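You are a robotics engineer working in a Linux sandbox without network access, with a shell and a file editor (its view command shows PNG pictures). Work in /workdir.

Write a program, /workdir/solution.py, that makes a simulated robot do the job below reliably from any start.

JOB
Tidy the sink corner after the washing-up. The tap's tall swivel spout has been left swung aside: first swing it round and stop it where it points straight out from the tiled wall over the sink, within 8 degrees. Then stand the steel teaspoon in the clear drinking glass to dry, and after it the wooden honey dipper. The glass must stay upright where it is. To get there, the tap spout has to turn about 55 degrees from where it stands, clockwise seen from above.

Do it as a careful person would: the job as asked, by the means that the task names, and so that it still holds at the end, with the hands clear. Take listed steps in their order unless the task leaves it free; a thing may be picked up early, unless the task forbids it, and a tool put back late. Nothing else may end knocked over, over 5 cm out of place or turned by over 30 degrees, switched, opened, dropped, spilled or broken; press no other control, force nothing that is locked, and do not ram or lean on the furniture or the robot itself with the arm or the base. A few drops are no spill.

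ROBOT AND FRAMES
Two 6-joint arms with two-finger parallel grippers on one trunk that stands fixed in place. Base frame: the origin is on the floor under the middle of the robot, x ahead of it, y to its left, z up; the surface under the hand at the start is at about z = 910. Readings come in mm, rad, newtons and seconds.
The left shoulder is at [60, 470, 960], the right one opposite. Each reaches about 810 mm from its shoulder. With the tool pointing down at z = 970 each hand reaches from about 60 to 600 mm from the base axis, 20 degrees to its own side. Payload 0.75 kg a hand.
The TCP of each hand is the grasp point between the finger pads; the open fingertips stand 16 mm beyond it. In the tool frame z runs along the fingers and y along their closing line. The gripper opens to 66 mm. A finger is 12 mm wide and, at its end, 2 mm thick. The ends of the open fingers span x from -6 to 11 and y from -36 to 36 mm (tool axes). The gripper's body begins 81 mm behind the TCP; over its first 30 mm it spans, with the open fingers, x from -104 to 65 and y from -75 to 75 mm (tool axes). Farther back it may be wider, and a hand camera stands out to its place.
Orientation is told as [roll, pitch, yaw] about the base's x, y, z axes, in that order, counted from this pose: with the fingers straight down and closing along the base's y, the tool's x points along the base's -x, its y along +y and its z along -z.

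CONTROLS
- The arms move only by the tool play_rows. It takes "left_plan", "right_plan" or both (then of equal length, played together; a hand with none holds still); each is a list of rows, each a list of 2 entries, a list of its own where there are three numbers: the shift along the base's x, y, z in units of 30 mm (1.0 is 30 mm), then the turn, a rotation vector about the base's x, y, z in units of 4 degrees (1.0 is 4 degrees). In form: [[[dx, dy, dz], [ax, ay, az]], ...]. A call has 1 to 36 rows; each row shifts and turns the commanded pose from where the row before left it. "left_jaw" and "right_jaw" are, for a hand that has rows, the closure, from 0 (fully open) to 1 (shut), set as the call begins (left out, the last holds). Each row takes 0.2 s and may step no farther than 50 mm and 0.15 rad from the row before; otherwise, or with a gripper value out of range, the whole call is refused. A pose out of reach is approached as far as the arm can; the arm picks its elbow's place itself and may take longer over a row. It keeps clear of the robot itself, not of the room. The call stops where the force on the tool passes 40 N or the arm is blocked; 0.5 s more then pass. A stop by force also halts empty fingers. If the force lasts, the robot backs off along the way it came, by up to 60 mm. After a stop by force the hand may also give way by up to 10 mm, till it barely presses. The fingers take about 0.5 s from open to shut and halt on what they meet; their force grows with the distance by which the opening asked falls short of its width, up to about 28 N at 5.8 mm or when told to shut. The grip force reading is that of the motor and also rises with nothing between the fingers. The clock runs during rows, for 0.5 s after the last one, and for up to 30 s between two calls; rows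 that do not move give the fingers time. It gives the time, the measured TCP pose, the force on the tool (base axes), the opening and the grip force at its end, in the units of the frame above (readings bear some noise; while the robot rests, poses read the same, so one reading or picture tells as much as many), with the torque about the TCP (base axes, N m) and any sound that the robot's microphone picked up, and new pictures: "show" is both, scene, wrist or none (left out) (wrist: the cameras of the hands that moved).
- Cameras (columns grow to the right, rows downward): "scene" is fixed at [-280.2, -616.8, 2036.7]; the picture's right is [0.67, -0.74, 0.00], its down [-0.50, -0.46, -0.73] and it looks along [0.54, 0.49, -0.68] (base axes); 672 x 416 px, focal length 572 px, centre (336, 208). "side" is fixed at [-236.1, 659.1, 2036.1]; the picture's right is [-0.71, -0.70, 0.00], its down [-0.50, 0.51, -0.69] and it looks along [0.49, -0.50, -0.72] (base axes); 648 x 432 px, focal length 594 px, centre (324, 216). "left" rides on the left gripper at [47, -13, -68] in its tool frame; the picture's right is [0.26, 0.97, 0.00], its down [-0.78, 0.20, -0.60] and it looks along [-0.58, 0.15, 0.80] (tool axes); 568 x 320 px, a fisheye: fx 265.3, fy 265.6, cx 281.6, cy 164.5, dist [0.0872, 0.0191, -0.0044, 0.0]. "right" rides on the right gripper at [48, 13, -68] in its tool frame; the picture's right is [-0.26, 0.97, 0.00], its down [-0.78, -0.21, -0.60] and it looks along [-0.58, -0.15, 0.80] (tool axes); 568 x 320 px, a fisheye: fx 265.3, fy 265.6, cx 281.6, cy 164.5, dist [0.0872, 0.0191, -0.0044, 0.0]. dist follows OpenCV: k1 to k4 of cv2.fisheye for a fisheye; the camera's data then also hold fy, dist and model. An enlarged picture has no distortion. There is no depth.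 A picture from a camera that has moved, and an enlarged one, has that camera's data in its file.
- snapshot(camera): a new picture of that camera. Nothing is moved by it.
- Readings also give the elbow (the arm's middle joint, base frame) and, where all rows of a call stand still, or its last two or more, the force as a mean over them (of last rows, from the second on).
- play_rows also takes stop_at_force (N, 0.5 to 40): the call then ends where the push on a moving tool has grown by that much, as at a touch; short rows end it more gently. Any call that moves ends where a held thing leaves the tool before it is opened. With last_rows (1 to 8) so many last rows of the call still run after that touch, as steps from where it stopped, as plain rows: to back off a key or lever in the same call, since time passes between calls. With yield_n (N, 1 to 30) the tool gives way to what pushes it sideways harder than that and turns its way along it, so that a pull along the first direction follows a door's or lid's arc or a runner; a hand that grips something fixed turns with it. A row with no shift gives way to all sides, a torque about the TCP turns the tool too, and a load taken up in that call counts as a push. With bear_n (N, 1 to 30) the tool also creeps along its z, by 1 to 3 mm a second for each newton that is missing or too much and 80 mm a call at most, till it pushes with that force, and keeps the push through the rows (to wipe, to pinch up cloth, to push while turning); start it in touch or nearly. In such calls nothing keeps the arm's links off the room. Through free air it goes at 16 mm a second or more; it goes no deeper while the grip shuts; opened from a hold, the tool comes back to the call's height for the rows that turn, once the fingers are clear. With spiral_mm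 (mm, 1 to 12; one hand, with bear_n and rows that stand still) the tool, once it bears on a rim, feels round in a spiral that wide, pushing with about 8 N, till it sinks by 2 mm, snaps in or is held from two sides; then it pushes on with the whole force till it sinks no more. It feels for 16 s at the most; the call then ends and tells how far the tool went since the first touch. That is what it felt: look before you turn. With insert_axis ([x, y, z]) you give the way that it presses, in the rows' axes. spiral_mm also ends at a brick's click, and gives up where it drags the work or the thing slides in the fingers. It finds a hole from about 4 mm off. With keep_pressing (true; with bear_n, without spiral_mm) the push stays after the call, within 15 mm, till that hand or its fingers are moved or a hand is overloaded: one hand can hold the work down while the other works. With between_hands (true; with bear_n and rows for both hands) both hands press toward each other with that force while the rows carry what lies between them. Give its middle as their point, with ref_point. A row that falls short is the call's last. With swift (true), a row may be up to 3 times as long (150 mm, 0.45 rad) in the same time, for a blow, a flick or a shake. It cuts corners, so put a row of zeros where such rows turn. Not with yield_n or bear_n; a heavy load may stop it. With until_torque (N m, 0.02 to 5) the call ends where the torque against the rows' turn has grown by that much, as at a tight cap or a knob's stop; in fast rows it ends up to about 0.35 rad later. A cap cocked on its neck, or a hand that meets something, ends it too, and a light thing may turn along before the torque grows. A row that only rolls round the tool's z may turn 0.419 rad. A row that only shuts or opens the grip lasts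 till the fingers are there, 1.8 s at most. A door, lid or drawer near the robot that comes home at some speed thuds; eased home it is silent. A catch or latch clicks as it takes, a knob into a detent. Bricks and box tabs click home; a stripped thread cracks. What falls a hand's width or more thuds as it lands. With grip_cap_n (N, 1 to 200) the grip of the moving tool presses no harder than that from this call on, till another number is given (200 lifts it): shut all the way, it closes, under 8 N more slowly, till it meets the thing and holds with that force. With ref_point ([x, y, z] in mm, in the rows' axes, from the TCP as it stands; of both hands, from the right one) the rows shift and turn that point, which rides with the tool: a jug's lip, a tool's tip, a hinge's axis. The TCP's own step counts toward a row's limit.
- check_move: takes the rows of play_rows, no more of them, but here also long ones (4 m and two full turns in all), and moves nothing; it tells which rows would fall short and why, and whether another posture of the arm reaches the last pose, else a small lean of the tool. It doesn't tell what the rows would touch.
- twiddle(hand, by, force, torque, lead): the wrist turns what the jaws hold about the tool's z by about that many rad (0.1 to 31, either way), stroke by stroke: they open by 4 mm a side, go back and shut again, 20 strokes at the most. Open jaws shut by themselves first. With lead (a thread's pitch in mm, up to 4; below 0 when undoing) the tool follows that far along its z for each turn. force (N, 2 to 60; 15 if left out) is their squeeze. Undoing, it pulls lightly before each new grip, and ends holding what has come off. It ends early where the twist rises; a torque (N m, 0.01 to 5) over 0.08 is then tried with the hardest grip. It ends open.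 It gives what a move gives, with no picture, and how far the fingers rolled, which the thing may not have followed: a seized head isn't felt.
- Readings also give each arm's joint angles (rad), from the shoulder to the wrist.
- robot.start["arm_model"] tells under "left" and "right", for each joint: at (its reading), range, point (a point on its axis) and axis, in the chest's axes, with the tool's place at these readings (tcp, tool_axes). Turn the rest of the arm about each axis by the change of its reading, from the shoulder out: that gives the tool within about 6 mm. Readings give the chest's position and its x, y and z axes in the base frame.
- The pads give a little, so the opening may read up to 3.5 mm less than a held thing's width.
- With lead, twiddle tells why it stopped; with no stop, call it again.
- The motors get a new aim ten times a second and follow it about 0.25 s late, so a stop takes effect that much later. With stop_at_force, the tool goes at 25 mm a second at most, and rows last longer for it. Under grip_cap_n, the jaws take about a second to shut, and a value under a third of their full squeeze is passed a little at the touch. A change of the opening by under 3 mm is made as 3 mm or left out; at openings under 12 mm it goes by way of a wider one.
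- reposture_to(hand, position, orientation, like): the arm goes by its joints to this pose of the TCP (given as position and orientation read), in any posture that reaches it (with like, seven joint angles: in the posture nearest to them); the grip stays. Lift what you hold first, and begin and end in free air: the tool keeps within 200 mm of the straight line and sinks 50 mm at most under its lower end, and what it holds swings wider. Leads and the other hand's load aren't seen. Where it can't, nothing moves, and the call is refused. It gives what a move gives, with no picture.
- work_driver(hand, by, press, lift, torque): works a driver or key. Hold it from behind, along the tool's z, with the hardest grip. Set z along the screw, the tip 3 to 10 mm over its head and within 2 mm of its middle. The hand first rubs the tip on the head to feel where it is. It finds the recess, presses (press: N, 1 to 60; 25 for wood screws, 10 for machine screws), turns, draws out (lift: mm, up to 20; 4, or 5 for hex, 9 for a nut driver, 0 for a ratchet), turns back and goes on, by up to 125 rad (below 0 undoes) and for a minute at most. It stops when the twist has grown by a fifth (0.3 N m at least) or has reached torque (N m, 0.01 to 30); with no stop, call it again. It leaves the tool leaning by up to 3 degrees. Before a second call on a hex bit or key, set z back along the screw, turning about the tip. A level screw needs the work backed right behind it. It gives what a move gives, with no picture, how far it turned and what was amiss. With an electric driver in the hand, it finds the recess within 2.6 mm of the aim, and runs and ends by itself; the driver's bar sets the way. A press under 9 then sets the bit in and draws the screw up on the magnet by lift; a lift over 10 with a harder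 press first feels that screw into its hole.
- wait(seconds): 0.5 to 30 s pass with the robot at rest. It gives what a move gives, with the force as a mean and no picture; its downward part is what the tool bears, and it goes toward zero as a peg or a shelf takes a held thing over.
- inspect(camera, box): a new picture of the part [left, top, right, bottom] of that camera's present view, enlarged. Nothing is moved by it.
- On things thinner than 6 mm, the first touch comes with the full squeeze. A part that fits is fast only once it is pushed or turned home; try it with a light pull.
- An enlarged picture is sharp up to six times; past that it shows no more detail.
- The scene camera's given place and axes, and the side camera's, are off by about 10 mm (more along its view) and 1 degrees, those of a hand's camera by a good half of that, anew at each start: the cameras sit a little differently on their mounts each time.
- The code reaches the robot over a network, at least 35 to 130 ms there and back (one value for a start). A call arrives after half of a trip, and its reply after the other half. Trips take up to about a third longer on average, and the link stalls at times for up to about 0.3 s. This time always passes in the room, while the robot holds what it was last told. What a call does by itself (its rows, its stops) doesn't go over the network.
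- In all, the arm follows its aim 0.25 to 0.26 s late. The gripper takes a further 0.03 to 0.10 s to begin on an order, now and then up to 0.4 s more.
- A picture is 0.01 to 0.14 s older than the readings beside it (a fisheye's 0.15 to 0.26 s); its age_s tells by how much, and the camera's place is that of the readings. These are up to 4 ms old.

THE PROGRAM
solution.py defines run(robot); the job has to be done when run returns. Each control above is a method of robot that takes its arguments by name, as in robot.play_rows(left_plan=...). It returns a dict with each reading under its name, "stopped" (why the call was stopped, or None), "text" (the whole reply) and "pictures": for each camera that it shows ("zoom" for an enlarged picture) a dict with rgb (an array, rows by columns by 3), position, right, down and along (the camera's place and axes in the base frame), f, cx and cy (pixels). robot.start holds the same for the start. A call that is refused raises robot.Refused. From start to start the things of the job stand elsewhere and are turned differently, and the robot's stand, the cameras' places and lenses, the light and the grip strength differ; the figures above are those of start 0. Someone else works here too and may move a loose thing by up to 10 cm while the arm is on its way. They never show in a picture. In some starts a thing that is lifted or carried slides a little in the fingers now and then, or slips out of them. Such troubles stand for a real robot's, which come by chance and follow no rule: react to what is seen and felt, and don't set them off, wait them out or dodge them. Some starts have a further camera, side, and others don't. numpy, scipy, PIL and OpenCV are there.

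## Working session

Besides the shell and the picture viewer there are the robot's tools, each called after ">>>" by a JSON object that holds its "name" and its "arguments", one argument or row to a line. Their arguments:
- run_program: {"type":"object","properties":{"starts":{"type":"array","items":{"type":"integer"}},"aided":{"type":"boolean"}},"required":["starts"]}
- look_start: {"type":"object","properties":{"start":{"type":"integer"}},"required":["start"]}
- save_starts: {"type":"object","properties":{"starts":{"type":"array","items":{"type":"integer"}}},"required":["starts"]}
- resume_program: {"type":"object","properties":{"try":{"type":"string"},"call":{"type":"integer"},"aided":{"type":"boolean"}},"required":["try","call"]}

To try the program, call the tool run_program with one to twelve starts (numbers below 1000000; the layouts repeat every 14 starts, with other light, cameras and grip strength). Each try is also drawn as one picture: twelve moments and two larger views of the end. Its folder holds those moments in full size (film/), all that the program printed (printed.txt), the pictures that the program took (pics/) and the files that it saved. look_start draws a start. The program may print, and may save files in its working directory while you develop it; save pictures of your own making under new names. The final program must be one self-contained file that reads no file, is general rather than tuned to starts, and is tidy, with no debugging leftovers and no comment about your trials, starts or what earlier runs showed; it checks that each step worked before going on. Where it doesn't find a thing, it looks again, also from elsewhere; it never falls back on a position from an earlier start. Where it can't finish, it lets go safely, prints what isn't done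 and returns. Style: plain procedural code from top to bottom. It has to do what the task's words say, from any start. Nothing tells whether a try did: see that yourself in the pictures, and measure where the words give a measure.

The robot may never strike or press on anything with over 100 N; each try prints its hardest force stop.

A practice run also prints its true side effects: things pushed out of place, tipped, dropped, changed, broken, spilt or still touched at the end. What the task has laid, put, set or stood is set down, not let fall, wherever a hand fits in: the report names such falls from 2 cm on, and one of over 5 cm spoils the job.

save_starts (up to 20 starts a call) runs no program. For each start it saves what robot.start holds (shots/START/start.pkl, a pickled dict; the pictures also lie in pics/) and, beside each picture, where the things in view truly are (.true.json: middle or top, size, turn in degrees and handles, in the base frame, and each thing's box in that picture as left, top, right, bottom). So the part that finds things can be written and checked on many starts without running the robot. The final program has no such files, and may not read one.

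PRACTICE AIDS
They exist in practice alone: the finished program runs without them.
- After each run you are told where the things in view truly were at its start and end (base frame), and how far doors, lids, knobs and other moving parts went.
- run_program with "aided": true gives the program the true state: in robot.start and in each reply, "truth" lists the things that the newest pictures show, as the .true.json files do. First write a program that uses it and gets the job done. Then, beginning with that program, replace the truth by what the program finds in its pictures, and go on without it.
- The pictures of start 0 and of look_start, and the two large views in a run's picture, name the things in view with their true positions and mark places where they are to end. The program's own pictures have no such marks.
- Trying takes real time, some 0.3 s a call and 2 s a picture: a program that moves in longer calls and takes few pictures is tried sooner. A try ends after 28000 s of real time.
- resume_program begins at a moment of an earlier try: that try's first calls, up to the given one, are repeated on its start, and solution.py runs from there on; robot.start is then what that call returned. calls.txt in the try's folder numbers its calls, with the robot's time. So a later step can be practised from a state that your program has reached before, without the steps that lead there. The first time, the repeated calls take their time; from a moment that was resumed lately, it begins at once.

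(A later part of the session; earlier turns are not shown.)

>>> {"name": "run_program", "arguments": {
  "starts": [1,2,7,10],
  "aided": true
}}

```text
start 1: the program ran to its end; ended at 311 s after 319 calls; force stops 1, the hardest at 40 N; side effects: none; picture: runs/009_start1/film.png
truly, at the start (base frame, mm): tap spout middle [733.0, 281.0, 1182.0], turned to 55.0 degrees (shut 0.0, open 60.0); teaspoon middle [264.0, 28.0, 917.0], turned -81.0 degrees; tumbler middle [358.0, 22.0, 956.0], turned 50.0 degrees; honey dipper middle [368.0, -120.0, 922.0], turned -158.0 degrees; tea towel middle [488.0, -373.0, 913.0], its own corners [[313.0, -271.0, 911.0], [316.0, -276.0, 913.0], [322.0, -274.0, 914.0], [327.0, -274.0, 916.0]], 27% lying open; mini oven temperature dial middle [411.0, 784.0, 1102.0], turned to 0.0 degrees (shut 0.0, open 270.0); mini oven timer dial middle [411.0, 784.0, 1004.0], turned to 0.0 degrees (shut 0.0, open 270.0)
truly, at the end (base frame, mm): tap spout middle [700.0, 348.0, 1182.0], turned to -1.9 degrees (shut 0.0, open 60.0); teaspoon middle [371.0, 18.0, 977.0], turned 142.0 degrees; tumbler middle [358.0, 22.0, 956.0], turned 50.0 degrees; honey dipper middle [352.0, 33.0, 981.0], turned -89.0 degrees; tea towel middle [488.0, -373.0, 913.0], its own corners [[313.0, -271.0, 911.0], [316.0, -276.0, 913.0], [322.0, -274.0, 914.0], [327.0, -274.0, 916.0]], 27% lying open; mini oven temperature dial middle [411.0, 784.0, 1102.0], turned to 0.0 degrees (shut 0.0, open 270.0); mini oven timer dial middle [411.0, 784.0, 1004.0], turned to 0.0 degrees (shut 0.0, open 270.0)
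truly, parts that move: tap spout turns from 0 (shut) to 60 (open) degrees: 55 at the start, -1.9 to 55 on the way, -1.9 at the end; mini oven temperature dial turns from 0 (shut) to 270 (open) degrees: 0 at the start, 0 to 0 on the way, 0 at the end; mini oven timer dial turns from 0 (shut) to 270 (open) degrees: 0 at the start, 0 to 0 on the way, 0 at the end; tap lever turns from 0 (shut) to 40 (open) degrees: 0 at the start, 0 to 0 on the way, 0 at the end; washing-up liquid pump slides from 0 (shut) to 13 (open) mm: -0 at the start, -0 to -0 on the way, -0 at the end
Done.

start 2: the program ran to its end; ended at 247 s after 256 calls; force stops 0; side effects: none; picture: runs/009_start2/film.png
truly, at the start (base frame, mm): tap spout middle [733.0, 281.0, 1182.0], turned to 55.0 degrees (shut 0.0, open 60.0); teaspoon middle [269.0, -125.0, 917.0], turned 54.0 degrees; tumbler middle [271.0, 40.0, 956.0], turned 125.0 degrees; honey dipper middle [428.0, -113.0, 922.0], turned -87.0 degrees; tea towel middle [488.0, -373.0, 913.0], its own corners [[313.0, -271.0, 911.0], [316.0, -276.0, 913.0], [322.0, -274.0, 914.0], [327.0, -274.0, 916.0]], 27% lying open; mini oven timer dial middle [411.0, 784.0, 1004.0], turned to 0.0 degrees (shut 0.0, open 270.0)
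truly, at the end (base frame, mm): tap spout middle [700.0, 345.0, 1182.0], turned to 0.2 degrees (shut 0.0, open 60.0); teaspoon middle [273.0, 53.0, 977.0], turned -91.0 degrees; tumbler middle [271.0, 40.0, 956.0], turned 125.0 degrees; honey dipper middle [270.0, 27.0, 981.0], turned 117.0 degrees; tea towel middle [488.0, -373.0, 913.0], its own corners [[313.0, -271.0, 911.0], [316.0, -276.0, 913.0], [322.0, -274.0, 914.0], [327.0, -274.0, 916.0]], 27% lying open; mini oven temperature dial middle [411.0, 784.0, 1102.0], turned to 0.0 degrees (shut 0.0, open 270.0); mini oven timer dial middle [411.0, 784.0, 1004.0], turned to 0.0 degrees (shut 0.0, open 270.0)
truly, parts that move: tap spout turns from 0 (shut) to 60 (open) degrees: 55 at the start, 0.2 to 55.1 on the way, 0.2 at the end; mini oven timer dial turns from 0 (shut) to 270 (open) degrees: 0 at the start, 0 to 0 on the way, 0 at the end; tap lever turns from 0 (shut) to 40 (open) degrees: 0 at the start, 0 to 0 on the way, 0 at the end; washing-up liquid pump slides from 0 (shut) to 13 (open) mm: -0 at the start, -0 to -0 on the way, -0 at the end; sink unit cupboard door turns from 0 (shut) to 94 (open) degrees: 0 at the start, 0 to 0 on the way, 0 at the end; mini oven temperature dial turns from 0 (shut) to 270 (open) degrees: 0 at the start, 0 to 0 on the way, 0 at the end
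Done.

start 7: the program ran to its end; ended at 444 s after 434 calls; force stops 0; side effects: none; picture: runs/009_start7/film.png
truly, at the start (base frame, mm): tap spout middle [733.0, 281.0, 1182.0], turned to 55.0 degrees (shut 0.0, open 60.0); teaspoon middle [402.0, -160.0, 917.0], turned 145.0 degrees; tumbler middle [414.0, -29.0, 956.0], turned -38.0 degrees; honey dipper middle [593.0, -228.0, 922.0], turned -174.0 degrees; tea towel middle [488.0, -373.0, 913.0], its own corners [[313.0, -271.0, 911.0], [316.0, -276.0, 913.0], [322.0, -274.0, 914.0], [327.0, -274.0, 916.0]], 27% lying open; mini oven temperature dial middle [411.0, 784.0, 1102.0], turned to 0.0 degrees (shut 0.0, open 270.0); mini oven timer dial middle [411.0, 784.0, 1004.0], turned to 0.0 degrees (shut 0.0, open 270.0)
truly, at the end (base frame, mm): tap spout middle [700.0, 342.0, 1182.0], turned to 1.8 degrees (shut 0.0, open 60.0); teaspoon middle [427.0, -33.0, 977.0], turned -177.0 degrees; tumbler middle [414.0, -29.0, 956.0], turned -38.0 degrees; honey dipper middle [437.0, -23.0, 988.0], turned 171.0 degrees; tea towel middle [488.0, -373.0, 913.0], its own corners [[313.0, -271.0, 911.0], [316.0, -276.0, 913.0], [322.0, -274.0, 914.0], [327.0, -274.0, 916.0]], 27% lying open; mini oven temperature dial middle [411.0, 784.0, 1102.0], turned to 0.0 degrees (shut 0.0, open 270.0); mini oven timer dial middle [411.0, 784.0, 1004.0], turned to 0.0 degrees (shut 0.0, open 270.0)
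truly, parts that move: tap spout turns from 0 (shut) to 60 (open) degrees: 55 at the start, -0.1 to 55 on the way, 1.8 at the end; mini oven temperature dial turns from 0 (shut) to 270 (open) degrees: 0 at the start, 0 to 0 on the way, 0 at the end; mini oven timer dial turns from 0 (shut) to 270 (open) degrees: 0 at the start, 0 to 0 on the way, 0 at the end; tap lever turns from 0 (shut) to 40 (open) degrees: 0 at the start, 0 to 0 on the way, 0 at the end; washing-up liquid pump slides from 0 (shut) to 13 (open) mm: -0 at the start, -0 to -0 on the way, -0 at the end; sink unit cupboard door turns from 0 (shut) to 94 (open) degrees: 0 at the start, 0 to 0 on the way, 0 at the end
Trying again: the fingers missed the teaspoon
Trying again: the fingers missed the teaspoon
Done.

start 10: the program ran to its end; ended at 126 s after 112 calls; force stops 4, the hardest at 40 N; side effects: none; picture: runs/009_start10/film.png
truly, at the start (base frame, mm): tap spout middle [733.0, 281.0, 1182.0], turned to 55.0 degrees (shut 0.0, open 60.0); teaspoon middle [282.0, -126.0, 917.0], turned 4.0 degrees; tumbler middle [484.0, -88.0, 956.0], turned 82.0 degrees; honey dipper middle [452.0, -167.0, 922.0], turned 173.0 degrees; tea towel middle [488.0, -373.0, 913.0], its own corners [[313.0, -271.0, 911.0], [316.0, -276.0, 913.0], [322.0, -274.0, 914.0], [327.0, -274.0, 916.0]], 27% lying open; mini oven temperature dial middle [411.0, 784.0, 1102.0], turned to 0.0 degrees (shut 0.0, open 270.0); mini oven timer dial middle [411.0, 784.0, 1004.0], turned to 0.0 degrees (shut 0.0, open 270.0)
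truly, at the end (base frame, mm): tap spout middle [701.0, 356.0, 1182.0], turned to -8.4 degrees (shut 0.0, open 60.0); teaspoon middle [282.0, -126.0, 917.0], turned 4.0 degrees; tumbler middle [484.0, -88.0, 956.0], turned 82.0 degrees; honey dipper middle [452.0, -167.0, 922.0], turned 173.0 degrees; tea towel middle [488.0, -373.0, 913.0], its own corners [[313.0, -271.0, 911.0], [316.0, -276.0, 913.0], [322.0, -274.0, 914.0], [327.0, -274.0, 916.0]], 27% lying open; mini oven temperature dial middle [411.0, 784.0, 1102.0], turned to 0.0 degrees (shut 0.0, open 270.0); mini oven timer dial middle [411.0, 784.0, 1004.0], turned to 0.0 degrees (shut 0.0, open 270.0)
truly, parts that move: tap spout turns from 0 (shut) to 60 (open) degrees: 55 at the start, -8.8 to 55 on the way, -8.4 at the end; mini oven temperature dial turns from 0 (shut) to 270 (open) degrees: 0 at the start, 0 to 0 on the way, 0 at the end; mini oven timer dial turns from 0 (shut) to 270 (open) degrees: 0 at the start, 0 to 0 on the way, 0 at the end; tap lever turns from 0 (shut) to 40 (open) degrees: 0 at the start, 0 to 0 on the way, 0 at the end; washing-up liquid pump slides from 0 (shut) to 13 (open) mm: -0 at the start, -0 to -0 on the way, -0 at the end
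Gave up: the spout could not be set straight
Not done: swing the spout straight out; stand the teaspoon in the glass; stand the honey dipper in the glass
```

```bash
cd /workdir; ls runs | tail -8; cat runs/009_start10/notes.txt | head -120
```

```text
007_start22
007_start24
008_start0
008_start1
009_start1
009_start10
009_start2
009_start7
    0 #4   tap scene [841.7 395.2 898.9] 233.08 0.59
    0 #5   tap scene [840.6 394.8 906.3] 235.42 0.56
    0 #5   tap side [785.8 341.1 911.9] 234.68 0.77
    0 #8   tap side [788.4 339.9 910.9] 234.11 0.71
    9 #11   mouth [ 6.  -5.   6.1] 0.57
   11 #13   mouth [ 6.6 -2.6  6.4] 0.46
   18 #15   shut 20.50 9.80
   23 #20 SPOUT 48.13 true 3.20
   26 #21 STOPPED stopped in row 7 (left hand): the force on the tool passed its limit at 40 N (the readings are from after the stop); the commanded pose is now the measured one [('left', [-4.2, 2.8, 0.2], array([155.]))]
   26 #25 SPOUT 48.13 true -5.80
   30 #27 led 48.13 facing -0.32
   36 #33 SPOUT -7.03 true -5.70
   41 #35   mouth [ 24.1 -14.7   6.3] 0.61
   44 #38   mouth [10.5 -5.   8.2] 0.51
   51 #40   shut 19.40 9.10
   52 #45 SPOUT 48.13 true -1.00
   55 #46 STOPPED stopped in row 7 (left hand): the force on the tool passed its limit at 40 N (the readings are from after the stop); the commanded pose is now the measured one [('left', [-7.1, 2.7, -0.1], array([154.]))]
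   55 #50 SPOUT 47.92 true -7.70
   60 #52 led 47.92 facing -0.32
   65 #58 SPOUT -9.14 true -7.60
   70 #60   mouth [ 24.  -16.4   6.7] 0.61
   73 #63   mouth [11.7 -7.9  7.6] 0.48
   80 #65   shut 19.00 8.40
   83 #70 SPOUT 48.13 true -0.80
   85 #71 STOPPED stopped in row 7 (left hand): the force on the tool passed its limit at 40 N (the readings are from after the stop); the commanded pose is now the measured one [('left', [-4.2, 1.2, 0.1], array([153.]))]
   85 #75 SPOUT 48.13 true -5.80
   90 #77 led 48.13 facing -0.32
   95 #83 SPOUT -7.24 true -5.70
  101 #86   mouth [ 23.9 -15.7   6.8] 0.64
  104 #88   mouth [15.3 -7.5  9.7] 0.52
  111 #90   shut 18.60 8.60
  113 #95 SPOUT 48.13 true -1.10
  116 #96 STOPPED stopped in row 8 (left hand): the force on the tool passed its limit at 40 N (the readings are from after the stop); the commanded pose is now the measured one [('left', [-0.5, 2.9, -0.3], array([153.]))]
  116 #100 SPOUT 48.13 true -8.40
  120 #102 led 48.13 facing -0.32
  125 #108 SPOUT -10.01 true -8.40
  125 #112 SPOUT -9.94 true -8.40
  125 #112 PRINT Gave up: the spout could not be set straight
  125 #112 PRINT Not done: swing the spout straight out; stand the teaspoon in the glass; stand the honey dipper in the glass
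  125 #112 END real 237 s true [-202.  -38.    7.] tilt 0 yaw 4.0 z [910.0, 924.0] glass [484.0, -88.0] | true [-32. -79.  12.] tilt 0 yaw 173.0 z [910.0, 934.0] glass [484.0, -88.0]
```

```bash
cd /workdir; cat src/a_base.py src/b_const.py src/f_move.py; cat build.sh; cat src/z_debug.py
```

```text
import numpy as np
import cv2
from scipy.spatial.distance import cdist
from scipy.spatial.transform import Rotation as Rot

UP, LEVEL = np.array([0.0, 0.0, 1.0]), np.array([1.0, 1.0, 0.0])
DOWN_POSE = np.diag([-1.0, 1.0, -1.0])
ACTIVE = [0, 1, 3, 4, 5, 6]
S = {}


class Trouble(Exception):
    """A step went wrong."""


class Missing(Trouble):
    """A thing is nowhere to be seen."""


def unit(v):
    return np.asarray(v, float) / (np.linalg.norm(v, axis=-1, keepdims=True) + 1e-12)


def flat(angle):
    return np.stack([np.cos(angle), np.sin(angle), np.zeros_like(angle)], -1)


def turn(vector):
    return Rot.from_rotvec(vector).as_matrix()


def wrap(angle):
    return (angle + np.pi) % (2 * np.pi) - np.pi


def tool_axes(heading, lean):
    """Tool axes with the fingers leaning from straight down toward the heading."""
    return turn(UP * heading) @ turn([0, -lean, 0]) @ DOWN_POSE


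def read_arm(start, hand):
    model = start["arm_model"][hand]
    chest, axes = np.array(start["chest position"]), np.array(start["chest axes"]).T
    return {"at": np.array(model["at"])[ACTIVE], "range": np.array(model["range"])[ACTIVE],
            "point": np.array(model["point"])[ACTIVE] @ axes.T + chest,
            "axis": unit(np.array(model["axis"])[ACTIVE] @ axes.T),
            "tcp": axes @ model["tcp"] + chest,
            "tool": Rot.from_matrix(axes @ np.array(model["tool_axes"]).T).as_matrix()}


def forward(hand, q):
    """TCP, tool axes, elbow and wrist for rows of joint angles."""
    arm = S["arm"][hand]
    q = np.atleast_2d(q)
    R, t = np.tile(np.eye(3), (len(q), 1, 1)), np.zeros((len(q), 3))
    points = []
    for k in range(6):
        points.append(R @ arm["point"][k] + t)
        R = R @ turn((q[:, k] - arm["at"][k])[:, None] * arm["axis"][k])
        t = points[k] - R @ arm["point"][k]
    return R @ arm["tcp"] + t, R @ arm["tool"], points[2], points[4]


def inverse(hand, p, R, flip=1):
    """Elbow-up joint angles for rows of poses, and the spare reach in mm."""
    arm = S["arm"][hand]
    p, R = np.atleast_2d(p), np.reshape(R, (-1, 3, 3))
    shoulder, elbow, wrist = arm["point"][[1, 2, 4]]
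    upper, fore = elbow - shoulder, wrist - elbow
    a, b = np.linalg.norm(upper), np.linalg.norm(fore)
    w = p - R[:, :, 2] * np.linalg.norm(arm["tcp"] - wrist) - shoulder
    reach = np.linalg.norm(w, axis=1)
    yaw = np.arctan2(w[:, 1], w[:, 0])
    lift = np.arcsin(w[:, 2] / reach) + np.arccos(np.clip((a * a + reach ** 2 - b * b) / (2 * a * reach), -1, 1))
    bend = np.arccos(np.clip((reach ** 2 - a * a - b * b) / (2 * a * b), -1, 1))
    out = flat(np.arctan2(fore[1], fore[0]))
    lift0, slope0 = np.arctan2(upper[2], upper @ out), np.arctan2(fore[2], fore @ out)
    frame = turn(yaw[:, None] * UP) @ turn((bend - lift)[:, None] * [0, 1.0, 0])
    M = frame.transpose(0, 2, 1) @ R @ np.array([[0, 0, -1.0], [0, 1, 0], [1, 0, 0]])
    pitch = flip * np.arccos(np.clip(M[:, 0, 0], -1, 1))
    roll = np.arctan2(flip * M[:, 1, 0], -flip * M[:, 2, 0])
    spin = np.arctan2(flip * M[:, 0, 1], flip * M[:, 0, 2])
    sign = np.sign([arm["axis"][0, 2], arm["axis"][3] @ fore, arm["axis"][5] @ arm["tool"][:, 2]])
    q = np.stack([sign[0] * yaw, arm["at"][1] + lift0 - lift, arm["at"][2] + bend - lift0 + slope0,
                  sign[1] * roll, pitch, sign[2] * spin], 1)
    return q, a + b - reach


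def pose(hand):
    reading = S["last"]
    return (np.array(reading[hand + "_position"], float),
            Rot.from_euler("xyz", reading[hand + "_orientation"]).as_matrix() @ DOWN_POSE)


def joints(hand):
    return np.array(S["last"][hand + "_joint angles"])[ACTIVE]


def setup(robot):
    S.update(robot=robot, last=robot.start, arm={hand: read_arm(robot.start, hand) for hand in OTHER},
             drift={camera: np.zeros(3) for camera in ("scene", "side") if camera in robot.start["pictures"]},
             facing=0.0, wall=np.inf, tap=None, glass=None, stood=None, posts={}, taken={})
    S["home"] = {hand: pose(hand) for hand in OTHER}

COUNTER = 910.0
SPOON, DIPPER = "teaspoon", "honey dipper"
LENGTH, NECK = 140.0, 94.0
STUB = {SPOON: 42.0, DIPPER: 24.0}
# Along each thing from the end of its handle: distance, height over the counter, half width, half thickness.
SHAPES = {
    SPOON: np.array([(3, 2.3, 3.5, 1), (9, 1.6, 4.2, 1), (18, 1, 4.3, 1), (30, 2.2, 4.2, 1), (42, 4, 3.8, 1),
                     (54, 6, 3.2, 1), (66, 8, 2.6, 1.1), (78, 10.3, 2.1, 1.2), (91, 12, 2, 1.3),
                     (97, 10, 6.5, 2.5), (102, 8.5, 10.8, 4), (109, 7.5, 13.4, 4.8), (116, 7, 14.1, 5),
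                     (124, 7, 13, 4.6), (131, 7.3, 10.3, 3.5), (138, 8, 5, 1.6)]),
    DIPPER: np.array([(s, 3.6 + 0.07 * s, r, r) for s, r in
                      ((3, 3), (9, 4), (18, 4.1), (30, 4.1), (42, 4), (54, 3.9), (66, 3.8), (78, 3.7), (91, 3.6),
                       (98, 5.2), (104.5, 7.3), (111.5, 11), (119, 12), (126.5, 11), (134.5, 7.3), (138.5, 4))])}
# Places round a lying thing where the counter should be bare: along, across, height.
HALO = np.array([(-5, 0, 2), (-9, 0, 2), (-13, 0, 2), (149, 0, 8)] +
                [(s, side * w, z) for side in (-1, 1) for s, w, z in
                 ((10, 15, 1), (40, 15, 3), (70, 15, 7), (85, 18, 9), (105, 25, 7), (128, 25, 7))], float)
PROBES = np.array([(25, 0, 3), (65, 0, 8), (116, 0, 9), (25, -15, 3), (25, 15, 3), (65, -15, 8), (65, 15, 8)], float)
CAP = np.array([(1.2, -2.5, 3), (0.2, -1, 3), (0.2, 1, 3), (1.2, 2.5, 3)])
GLASS_RADIUS, GLASS_HEIGHT, GLASS_FLOOR, GLASS_TAPER = 39.2, 92.0, 5.0, 0.045
TAP_BEND, TAP_TUBE, TAP_FOOT, TAP_SHOULDER, TAP_GRIP, TAP_MOUTH = 95.0, 9.5, 95.0, 248.0, 236.0, 205.0
TAP_TURN, TAP_TO_WALL = np.radians(55), 52.0
WORKTOP = ([190, -430, COUNTER], [830, 230, COUNTER + 90])
FINGER_END, FINGER_HALF, PICK_WIDTH, LIFT, OVER, HANDY = 16.0, 5.3, 34.0, 65.0, 145.0, 7.0
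HAND_CAMERA, BETWEEN_FINGERS = np.array([47.0, 0, -68.0]), np.array([-np.sin(0.47), 0, np.cos(0.47)])
SURE = {SPOON: 0.42, DIPPER: 0.5}
LEAN = {SPOON: 0.26, DIPPER: 0.1}
OTHER = {"left": "right", "right": "left"}


def tap_spine(foot, swing):
    """Centre line of the spout, from its foot on the counter and the heading in which it points."""
    t = np.linspace(0, np.pi, 21)
    out = np.r_[np.zeros(9), TAP_BEND * (1 - np.cos(t)), np.full(4, 2 * TAP_BEND)]
    high = np.r_[np.linspace(TAP_FOOT + 10, TAP_SHOULDER, 10)[:-1], TAP_SHOULDER + TAP_BEND * np.sin(t),
                 np.linspace(TAP_SHOULDER, TAP_MOUTH, 5)[1:]]
    return np.asarray(foot)[..., None, :] + out[:, None] * flat(np.asarray(swing))[..., None, :] + high[:, None] * UP


def holds(hand):
    return 3 < S["last"][hand + "_width"] < 16


def play(hand, p, R, **args):
    """Play the steps between the given poses; returns why the arm stopped, if it did."""
    shifts = np.diff(p, axis=0) / 30
    turns = Rot.from_matrix(R[1:] @ R[:-1].transpose(0, 2, 1)).as_rotvec() / np.radians(4)
    held = holds(hand)
    stopped = call("play_rows", **{hand + "_plan": [[a.tolist(), b.tolist()] for a, b in zip(shifts, turns)]}, **args)["stopped"]
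    if held and not holds(hand):
        raise Trouble("the %s hand lost what it held" % hand)
    return stopped


def eased(n):
    t = np.linspace(0, 1, n + 1)
    return 0.5 * t + 0.25 * (1 - np.cos(np.pi * t))


def shift(hand, by, spin=np.zeros(3), step=15.0):
    t = eased(int(np.clip(np.ceil(max(np.linalg.norm(by) / step, np.linalg.norm(spin) / 0.07)), 1, 36)))[:, None]
    return play(hand, t * by, turn(t * spin))


def slide(hand, p, R, within=3.0, tries=3, step=15.0):
    """Go straight to a pose, and make up for what the soft joints leave over."""
    stops = 0
    for _ in range(tries):
        here, axes = pose(hand)
        spin = Rot.from_matrix(R @ axes.T).as_rotvec()
        if np.linalg.norm(p - here) < within and np.linalg.norm(spin) < 0.035:
            break
        stopped = shift(hand, p - here, spin, step)
        stops += bool(stopped)
        if stops > 1:
            raise Trouble("the %s arm was stopped: %s" % (hand, stopped))


def jaws(hand, width, rows=3, cap=200):
    call("play_rows", grip_cap_n=cap, **{hand + "_plan": [[[0, 0, 0], [0, 0, 0]]] * rows, hand + "_jaw": float(1 - width / 66)})


def route(hand, goal, load):
    """Joint angles to pass on the way to the goal, as directly as the room allows."""
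    ends = np.array([joints(hand), goal])
    room = dict(width=S["last"][hand + "_width"], load=load, skip=(load["name"],) if load else ())
    end_gaps = clearance(hand, ends, **room)
    p, R = forward(hand, ends)[:2]
    inward = unit((S["arm"][hand]["point"][1] - p) * LEVEL)
    vias = [[None], [None]]
    for k in (0, 1):
        for up, back in ((50, 20), (100, 50), (0, 80), (150, 110), (60, 170), (200, 200)):
            q, cost = posture(hand, within_reach(hand, p[k] + up * UP + back * inward[k], R[k]), R[k])
            if np.isfinite(cost[0]) and np.abs(q[0] - ends[k]).max() < 1.3:
                vias[k].append(q[0])
    ways = [np.array([q for q in (ends[0], a, b, goal) if q is not None]) for a in vias[0] for b in vias[1]]
    ways.sort(key=lambda way: np.abs(np.diff(way[:, :3], axis=0)).sum() + 0.1 * len(way))
    margins = []
    for way in ways:
        q = np.concatenate([np.linspace(a, b, 25) for a, b in zip(way, way[1:])])
        need = np.minimum((end_gaps - 2 + 0.15 * cdist(forward(hand, q)[0], p)).min(1), 32)
        margins.append((clearance(hand, q, **room) - need).min())
        if margins[-1] >= 0:
            return way
    if max(margins) < -15:
        raise Trouble("no clear way for the %s arm" % hand)
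    return ways[np.argmax(margins)]


def travel(hand, p, R, load=None):
    """Go to a pose by the joints, clear of the room."""
    goal, stops = inverse(hand, p, R)[0][0], 0
    for _ in range(5):
        way = route(hand, goal, load)
        q = way[:1]
        for a, b in zip(way, way[1:]):
            tcp, axes = forward(hand, np.linspace(a, b, 21))[:2]
            longest = np.linalg.norm(np.diff(tcp, axis=0), axis=1).max() / (22 if load else 34)
            widest = Rot.from_matrix(axes[1:] @ axes[:-1].transpose(0, 2, 1)).magnitude().max() / 0.1
            n = int(np.ceil(max(20 * longest, 20 * widest, np.abs(b - a).max() / 0.14, 1)))
            q = np.r_[q, a + eased(n)[1:, None] * (b - a)]
        stopped = play(hand, *forward(hand, q[:37])[:2])
        stops += bool(stopped)
        if stops > 1:
            raise Trouble("the %s arm was stopped: %s" % (hand, stopped))
        if np.linalg.norm(pose(hand)[0] - p) < 40 and np.abs(joints(hand) - goal).max() < 0.4:
            return slide(hand, p, R, within=6, tries=1)
    raise Trouble("the %s arm did not get where it was sent" % hand)


def rise(hand, by):
    p, R = pose(hand)
    slide(hand, within_reach(hand, p + by * UP, R)[0], R, within=10, tries=2, step=12)


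def sink(hand, goal, step):
    """Go down to the goal in short steps, keeping to the line over it; returns whether the hand was held up on the way."""
    heights = [pose(hand)[0][2]]
    while heights[-1] > goal[2] + 1.5:
        stopped = shift(hand, np.clip((goal - pose(hand)[0]) * [0.6, 0.6, 1], [-2, -2, -step], 2))
        heights.append(pose(hand)[0][2])
        under_way = len(heights) > 3 and (heights[0] - heights[-1] > 4 or len(heights) > 9)
        if stopped or under_way and heights[-3] - heights[-1] < 0.4 * step:
            return True
    return False


def touch_down(hand, p):
    """Lower the fingertips onto the counter, which they are expected to meet with the TCP at p."""
    if not sink(hand, p - 25 * UP, 3) or pose(hand)[0][2] > p[2] + 16:
        raise Trouble("the fingers did not find the counter")


def park(back=0.0):
    """Take both hands to where they began, or that much nearer to the robot; the lower one goes first."""
    for hand in sorted(OTHER, key=lambda hand: pose(hand)[0][2]):
        p, R = S["home"][hand]
        p = p - [back, 0, 0]
        if np.linalg.norm(pose(hand)[0] - p) > 25:
            travel(hand, p, R)
        if S["last"][hand + "_width"] < 60:
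            jaws(hand, 66)
#!/bin/sh
# build.sh [debug|noside]
cd /workdir
cat src/[a-y]_*.py > solution.py
if [ -n "$1" ]; then cat src/z_debug.py >> solution.py; fi
if [ "$1" = noside ]; then sed -i 's/^NO_SIDE = False/NO_SIDE = True/' solution.py; fi
python -c "import solution" && wc -l solution.py
rm -rf __pycache__


# ---------------------------------------------------------------- debugging only
import pickle as _pk, traceback as _tb, time as _time
np.set_printoptions(precision=1, suppress=True, linewidth=220)
_N, _T, _LOG, _K = [], {}, [], [0]
NO_SIDE = False


def _note(*a):
    _N.append("%5.0f #%d " % (S["last"]["time_s"], _K[0]) + " ".join(("%.2f" % x if isinstance(x, (float, np.floating)) else str(x)) for x in a))


_print = print
def print(*a):
    _note("PRINT", *a); _print(*a)


def _slim(cam):
    d = {k: v for k, v in cam.items() if k not in ("layers", "colour", "rgb")}
    d["jpg"] = cv2.imencode(".jpg", np.clip(cam["rgb"], 0, 255).astype(np.uint8)[..., ::-1], [cv2.IMWRITE_JPEG_QUALITY, 93])[1]
    return d


def _keep(tag, cams, **more):
    _LOG.append(dict(tag=tag, t=S["last"]["time_s"], k=_K[0], cams=[_slim(c) for c in cams], T=dict(_T), glass=S["glass"], **more))


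_call = call
def call(name, **args):
    r = _call(name, **args); _K[0] += 1
    for t in r.get("truth") or []:
        _T[t["name"]] = t
    if r.get("stopped"):
        _note("STOPPED", r["stopped"], [(h, r[h + "_force"], inverse(h, *pose(h))[1].round()) for h in OTHER if h + "_plan" in args])
    return r


def _wrap(name, after):
    f = globals()[name]
    def g(*a, **k):
        r = f(*a, **k)
        try:
            after(r, *a, **k)
        except Exception:
            _note("debug error", name, _tb.format_exc()[-300:])
        return r
    globals()[name] = g


def _true_point(n):
    if n not in _T: return np.zeros(3), 0
    h = np.radians(_T[n]["yaw"]); return np.array(_T[n]["centre"]) + (STUB[n] - 70) * flat(h), h
def _tv(n):
    if n not in _T or "tumbler" not in _T: return ""
    return "true %s tilt %s yaw %s z %s glass %s" % (np.array(_T[n]["centre"]) - _T["tumbler"]["centre"] + [0, 0, 46], _T[n].get("tilt"), _T[n].get("yaw"), _T[n].get("foot_top_z"), _T["tumbler"]["centre"][:2])
def _lying(r, cam, n, xs, ys, hs, close=False):
    p, h = _true_point(n)
    _note("  lying", n[:3], cam["name"], "close" if close else "", "err", (r["point"] - p)[:2], "%.0f" % np.degrees(wrap(r["heading"] - h)), "sure", r["sure"])
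    _keep("lying", [cam], r=r, close=close)
_wrap("find_lying", _lying)
_wrap("find_glass", lambda r, cam, *a: _note("  glass", cam["name"], (r[0] - _T.get("tumbler", {"centre": 0})["centre"])[:2], r[1]))
_wrap("find_tap", lambda r, cam, *a: _note("  tap", cam["name"], r[0], np.degrees(r[1]), r[2]))
def _mouth(r, cams, m, sw, reach):
    _note("  mouth", r[0] - (_T["tap spout"]["handles"][0] if _T else m), r[1]); _keep("mouth", cams[-1:], r=r, swing=sw)
_wrap("find_mouth", _mouth)
_wrap("lead_spout", lambda r: _note("led", np.degrees(S["tap"][1] - S["facing"]) - 180, "facing", np.degrees(S["facing"])))
_wrap("spout_error", lambda r: _note("SPOUT", np.degrees(r), "true", _T.get("tap spout", {}).get("now")))
_wrap("plan_pick", lambda r, th: _note("PLAN", th["name"], r["hand"], "cost", r["cost"], "tilt", np.degrees(r["load"]["tilt"]), "side", np.sign(r["load"]["along"][0]), "stub", r["load"]["stub"], "roll", r["roll"], "lay", r["lay"]))
_wrap("touch_down", lambda r, hand, e: _note("  touch", pose(hand)[0] - e, S["last"][hand + "_force"]))
_wrap("jaws", lambda r, hand, w, **k: w == 0 and _note("  shut", S["last"][hand + "_width"], S["last"][hand + "_grip_force"]))
_wrap("aligned", lambda r, cam, *a: (_AL.append("%s %.2f" % (cam["name"], r[2])), r[2] <= 0.48 and _keep("unaligned", [cam], r=r[1:])))
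_AL = []
def _held(r, cams, load, p, R, reach):
    tip = p + r[0] + R @ load_points(r[1], LENGTH) - S["glass"]; mid = p + r[0] + R @ load_points(r[1], 70) - S["glass"]
    _note("  held", _AL, "sure", np.round(r[2] * 100), "d", r[0], "stub", r[1]["stub"], "turn %.0f" % np.degrees(np.arccos(min(1, r[1]["along"] @ load["along"]))), "tip", tip, "mid", mid, _tv(load["name"])); _AL.clear()
    _keep("held", cams, r=r, load=load, p=p, R=R, reach=reach)
_wrap("find_held", _held)
def _stood(r, cams, earlier, n, g):
    d = r[0][0] - r[0][-1]
    _note("STOOD", _AL, np.round(r[1] * 100), "hd %.0f" % np.degrees(np.arctan2(-d[1], -d[0])), "mid", r[0][6], _tv(n)); _AL.clear()
    _keep("stood", cams, r=r, name=n, earlier={k: _slim(v) for k, v in earlier.items()})
_wrap("find_stood", _stood)
_wrap("lay_down", lambda r, hand, load, p, R: _note("LAID"))
_wrap("sink", lambda r, hand, goal, step: step != 3 and _note("  sink", step, "blocked" if r else "", pose(hand)[0] - goal, S["last"][hand + "_force"]))
_wrap("slide", lambda r, hand, p, R, **k: k.get("tries", 0) > 4 and _note("  fine", pose(hand)[0] - p))
_lower_in = lower_in
def lower_in(hand, held, spot):
    _note("SPOT", spot, "pitch %.0f" % np.degrees(-np.arcsin(pose(hand)[1][2, 2])), "short", placing(held["load"], pose(hand)[1][None], spot)[1], "room", best_spots(held["load"], pose(hand)[1][None])[1])
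    return _lower_in(hand, held, spot)
_setup = setup
def setup(robot):
    _setup(robot)
    for t in robot.start.get("truth") or []:
        _T[t["name"]] = t
    if NO_SIDE: S["drift"].pop("side", None)
_run = run
def run(robot):
    t0 = _time.time()
    try:
        _run(robot)
    except Exception:
        _note("CRASH", _tb.format_exc()); raise
    finally:
        _note("END real %.0f s" % (_time.time() - t0), _tv(SPOON), "|", _tv(DIPPER))
        open("notes.txt", "w").write("\n".join(_N) + "\n"); _pk.dump(_LOG, open("log.pkl", "wb"))
```

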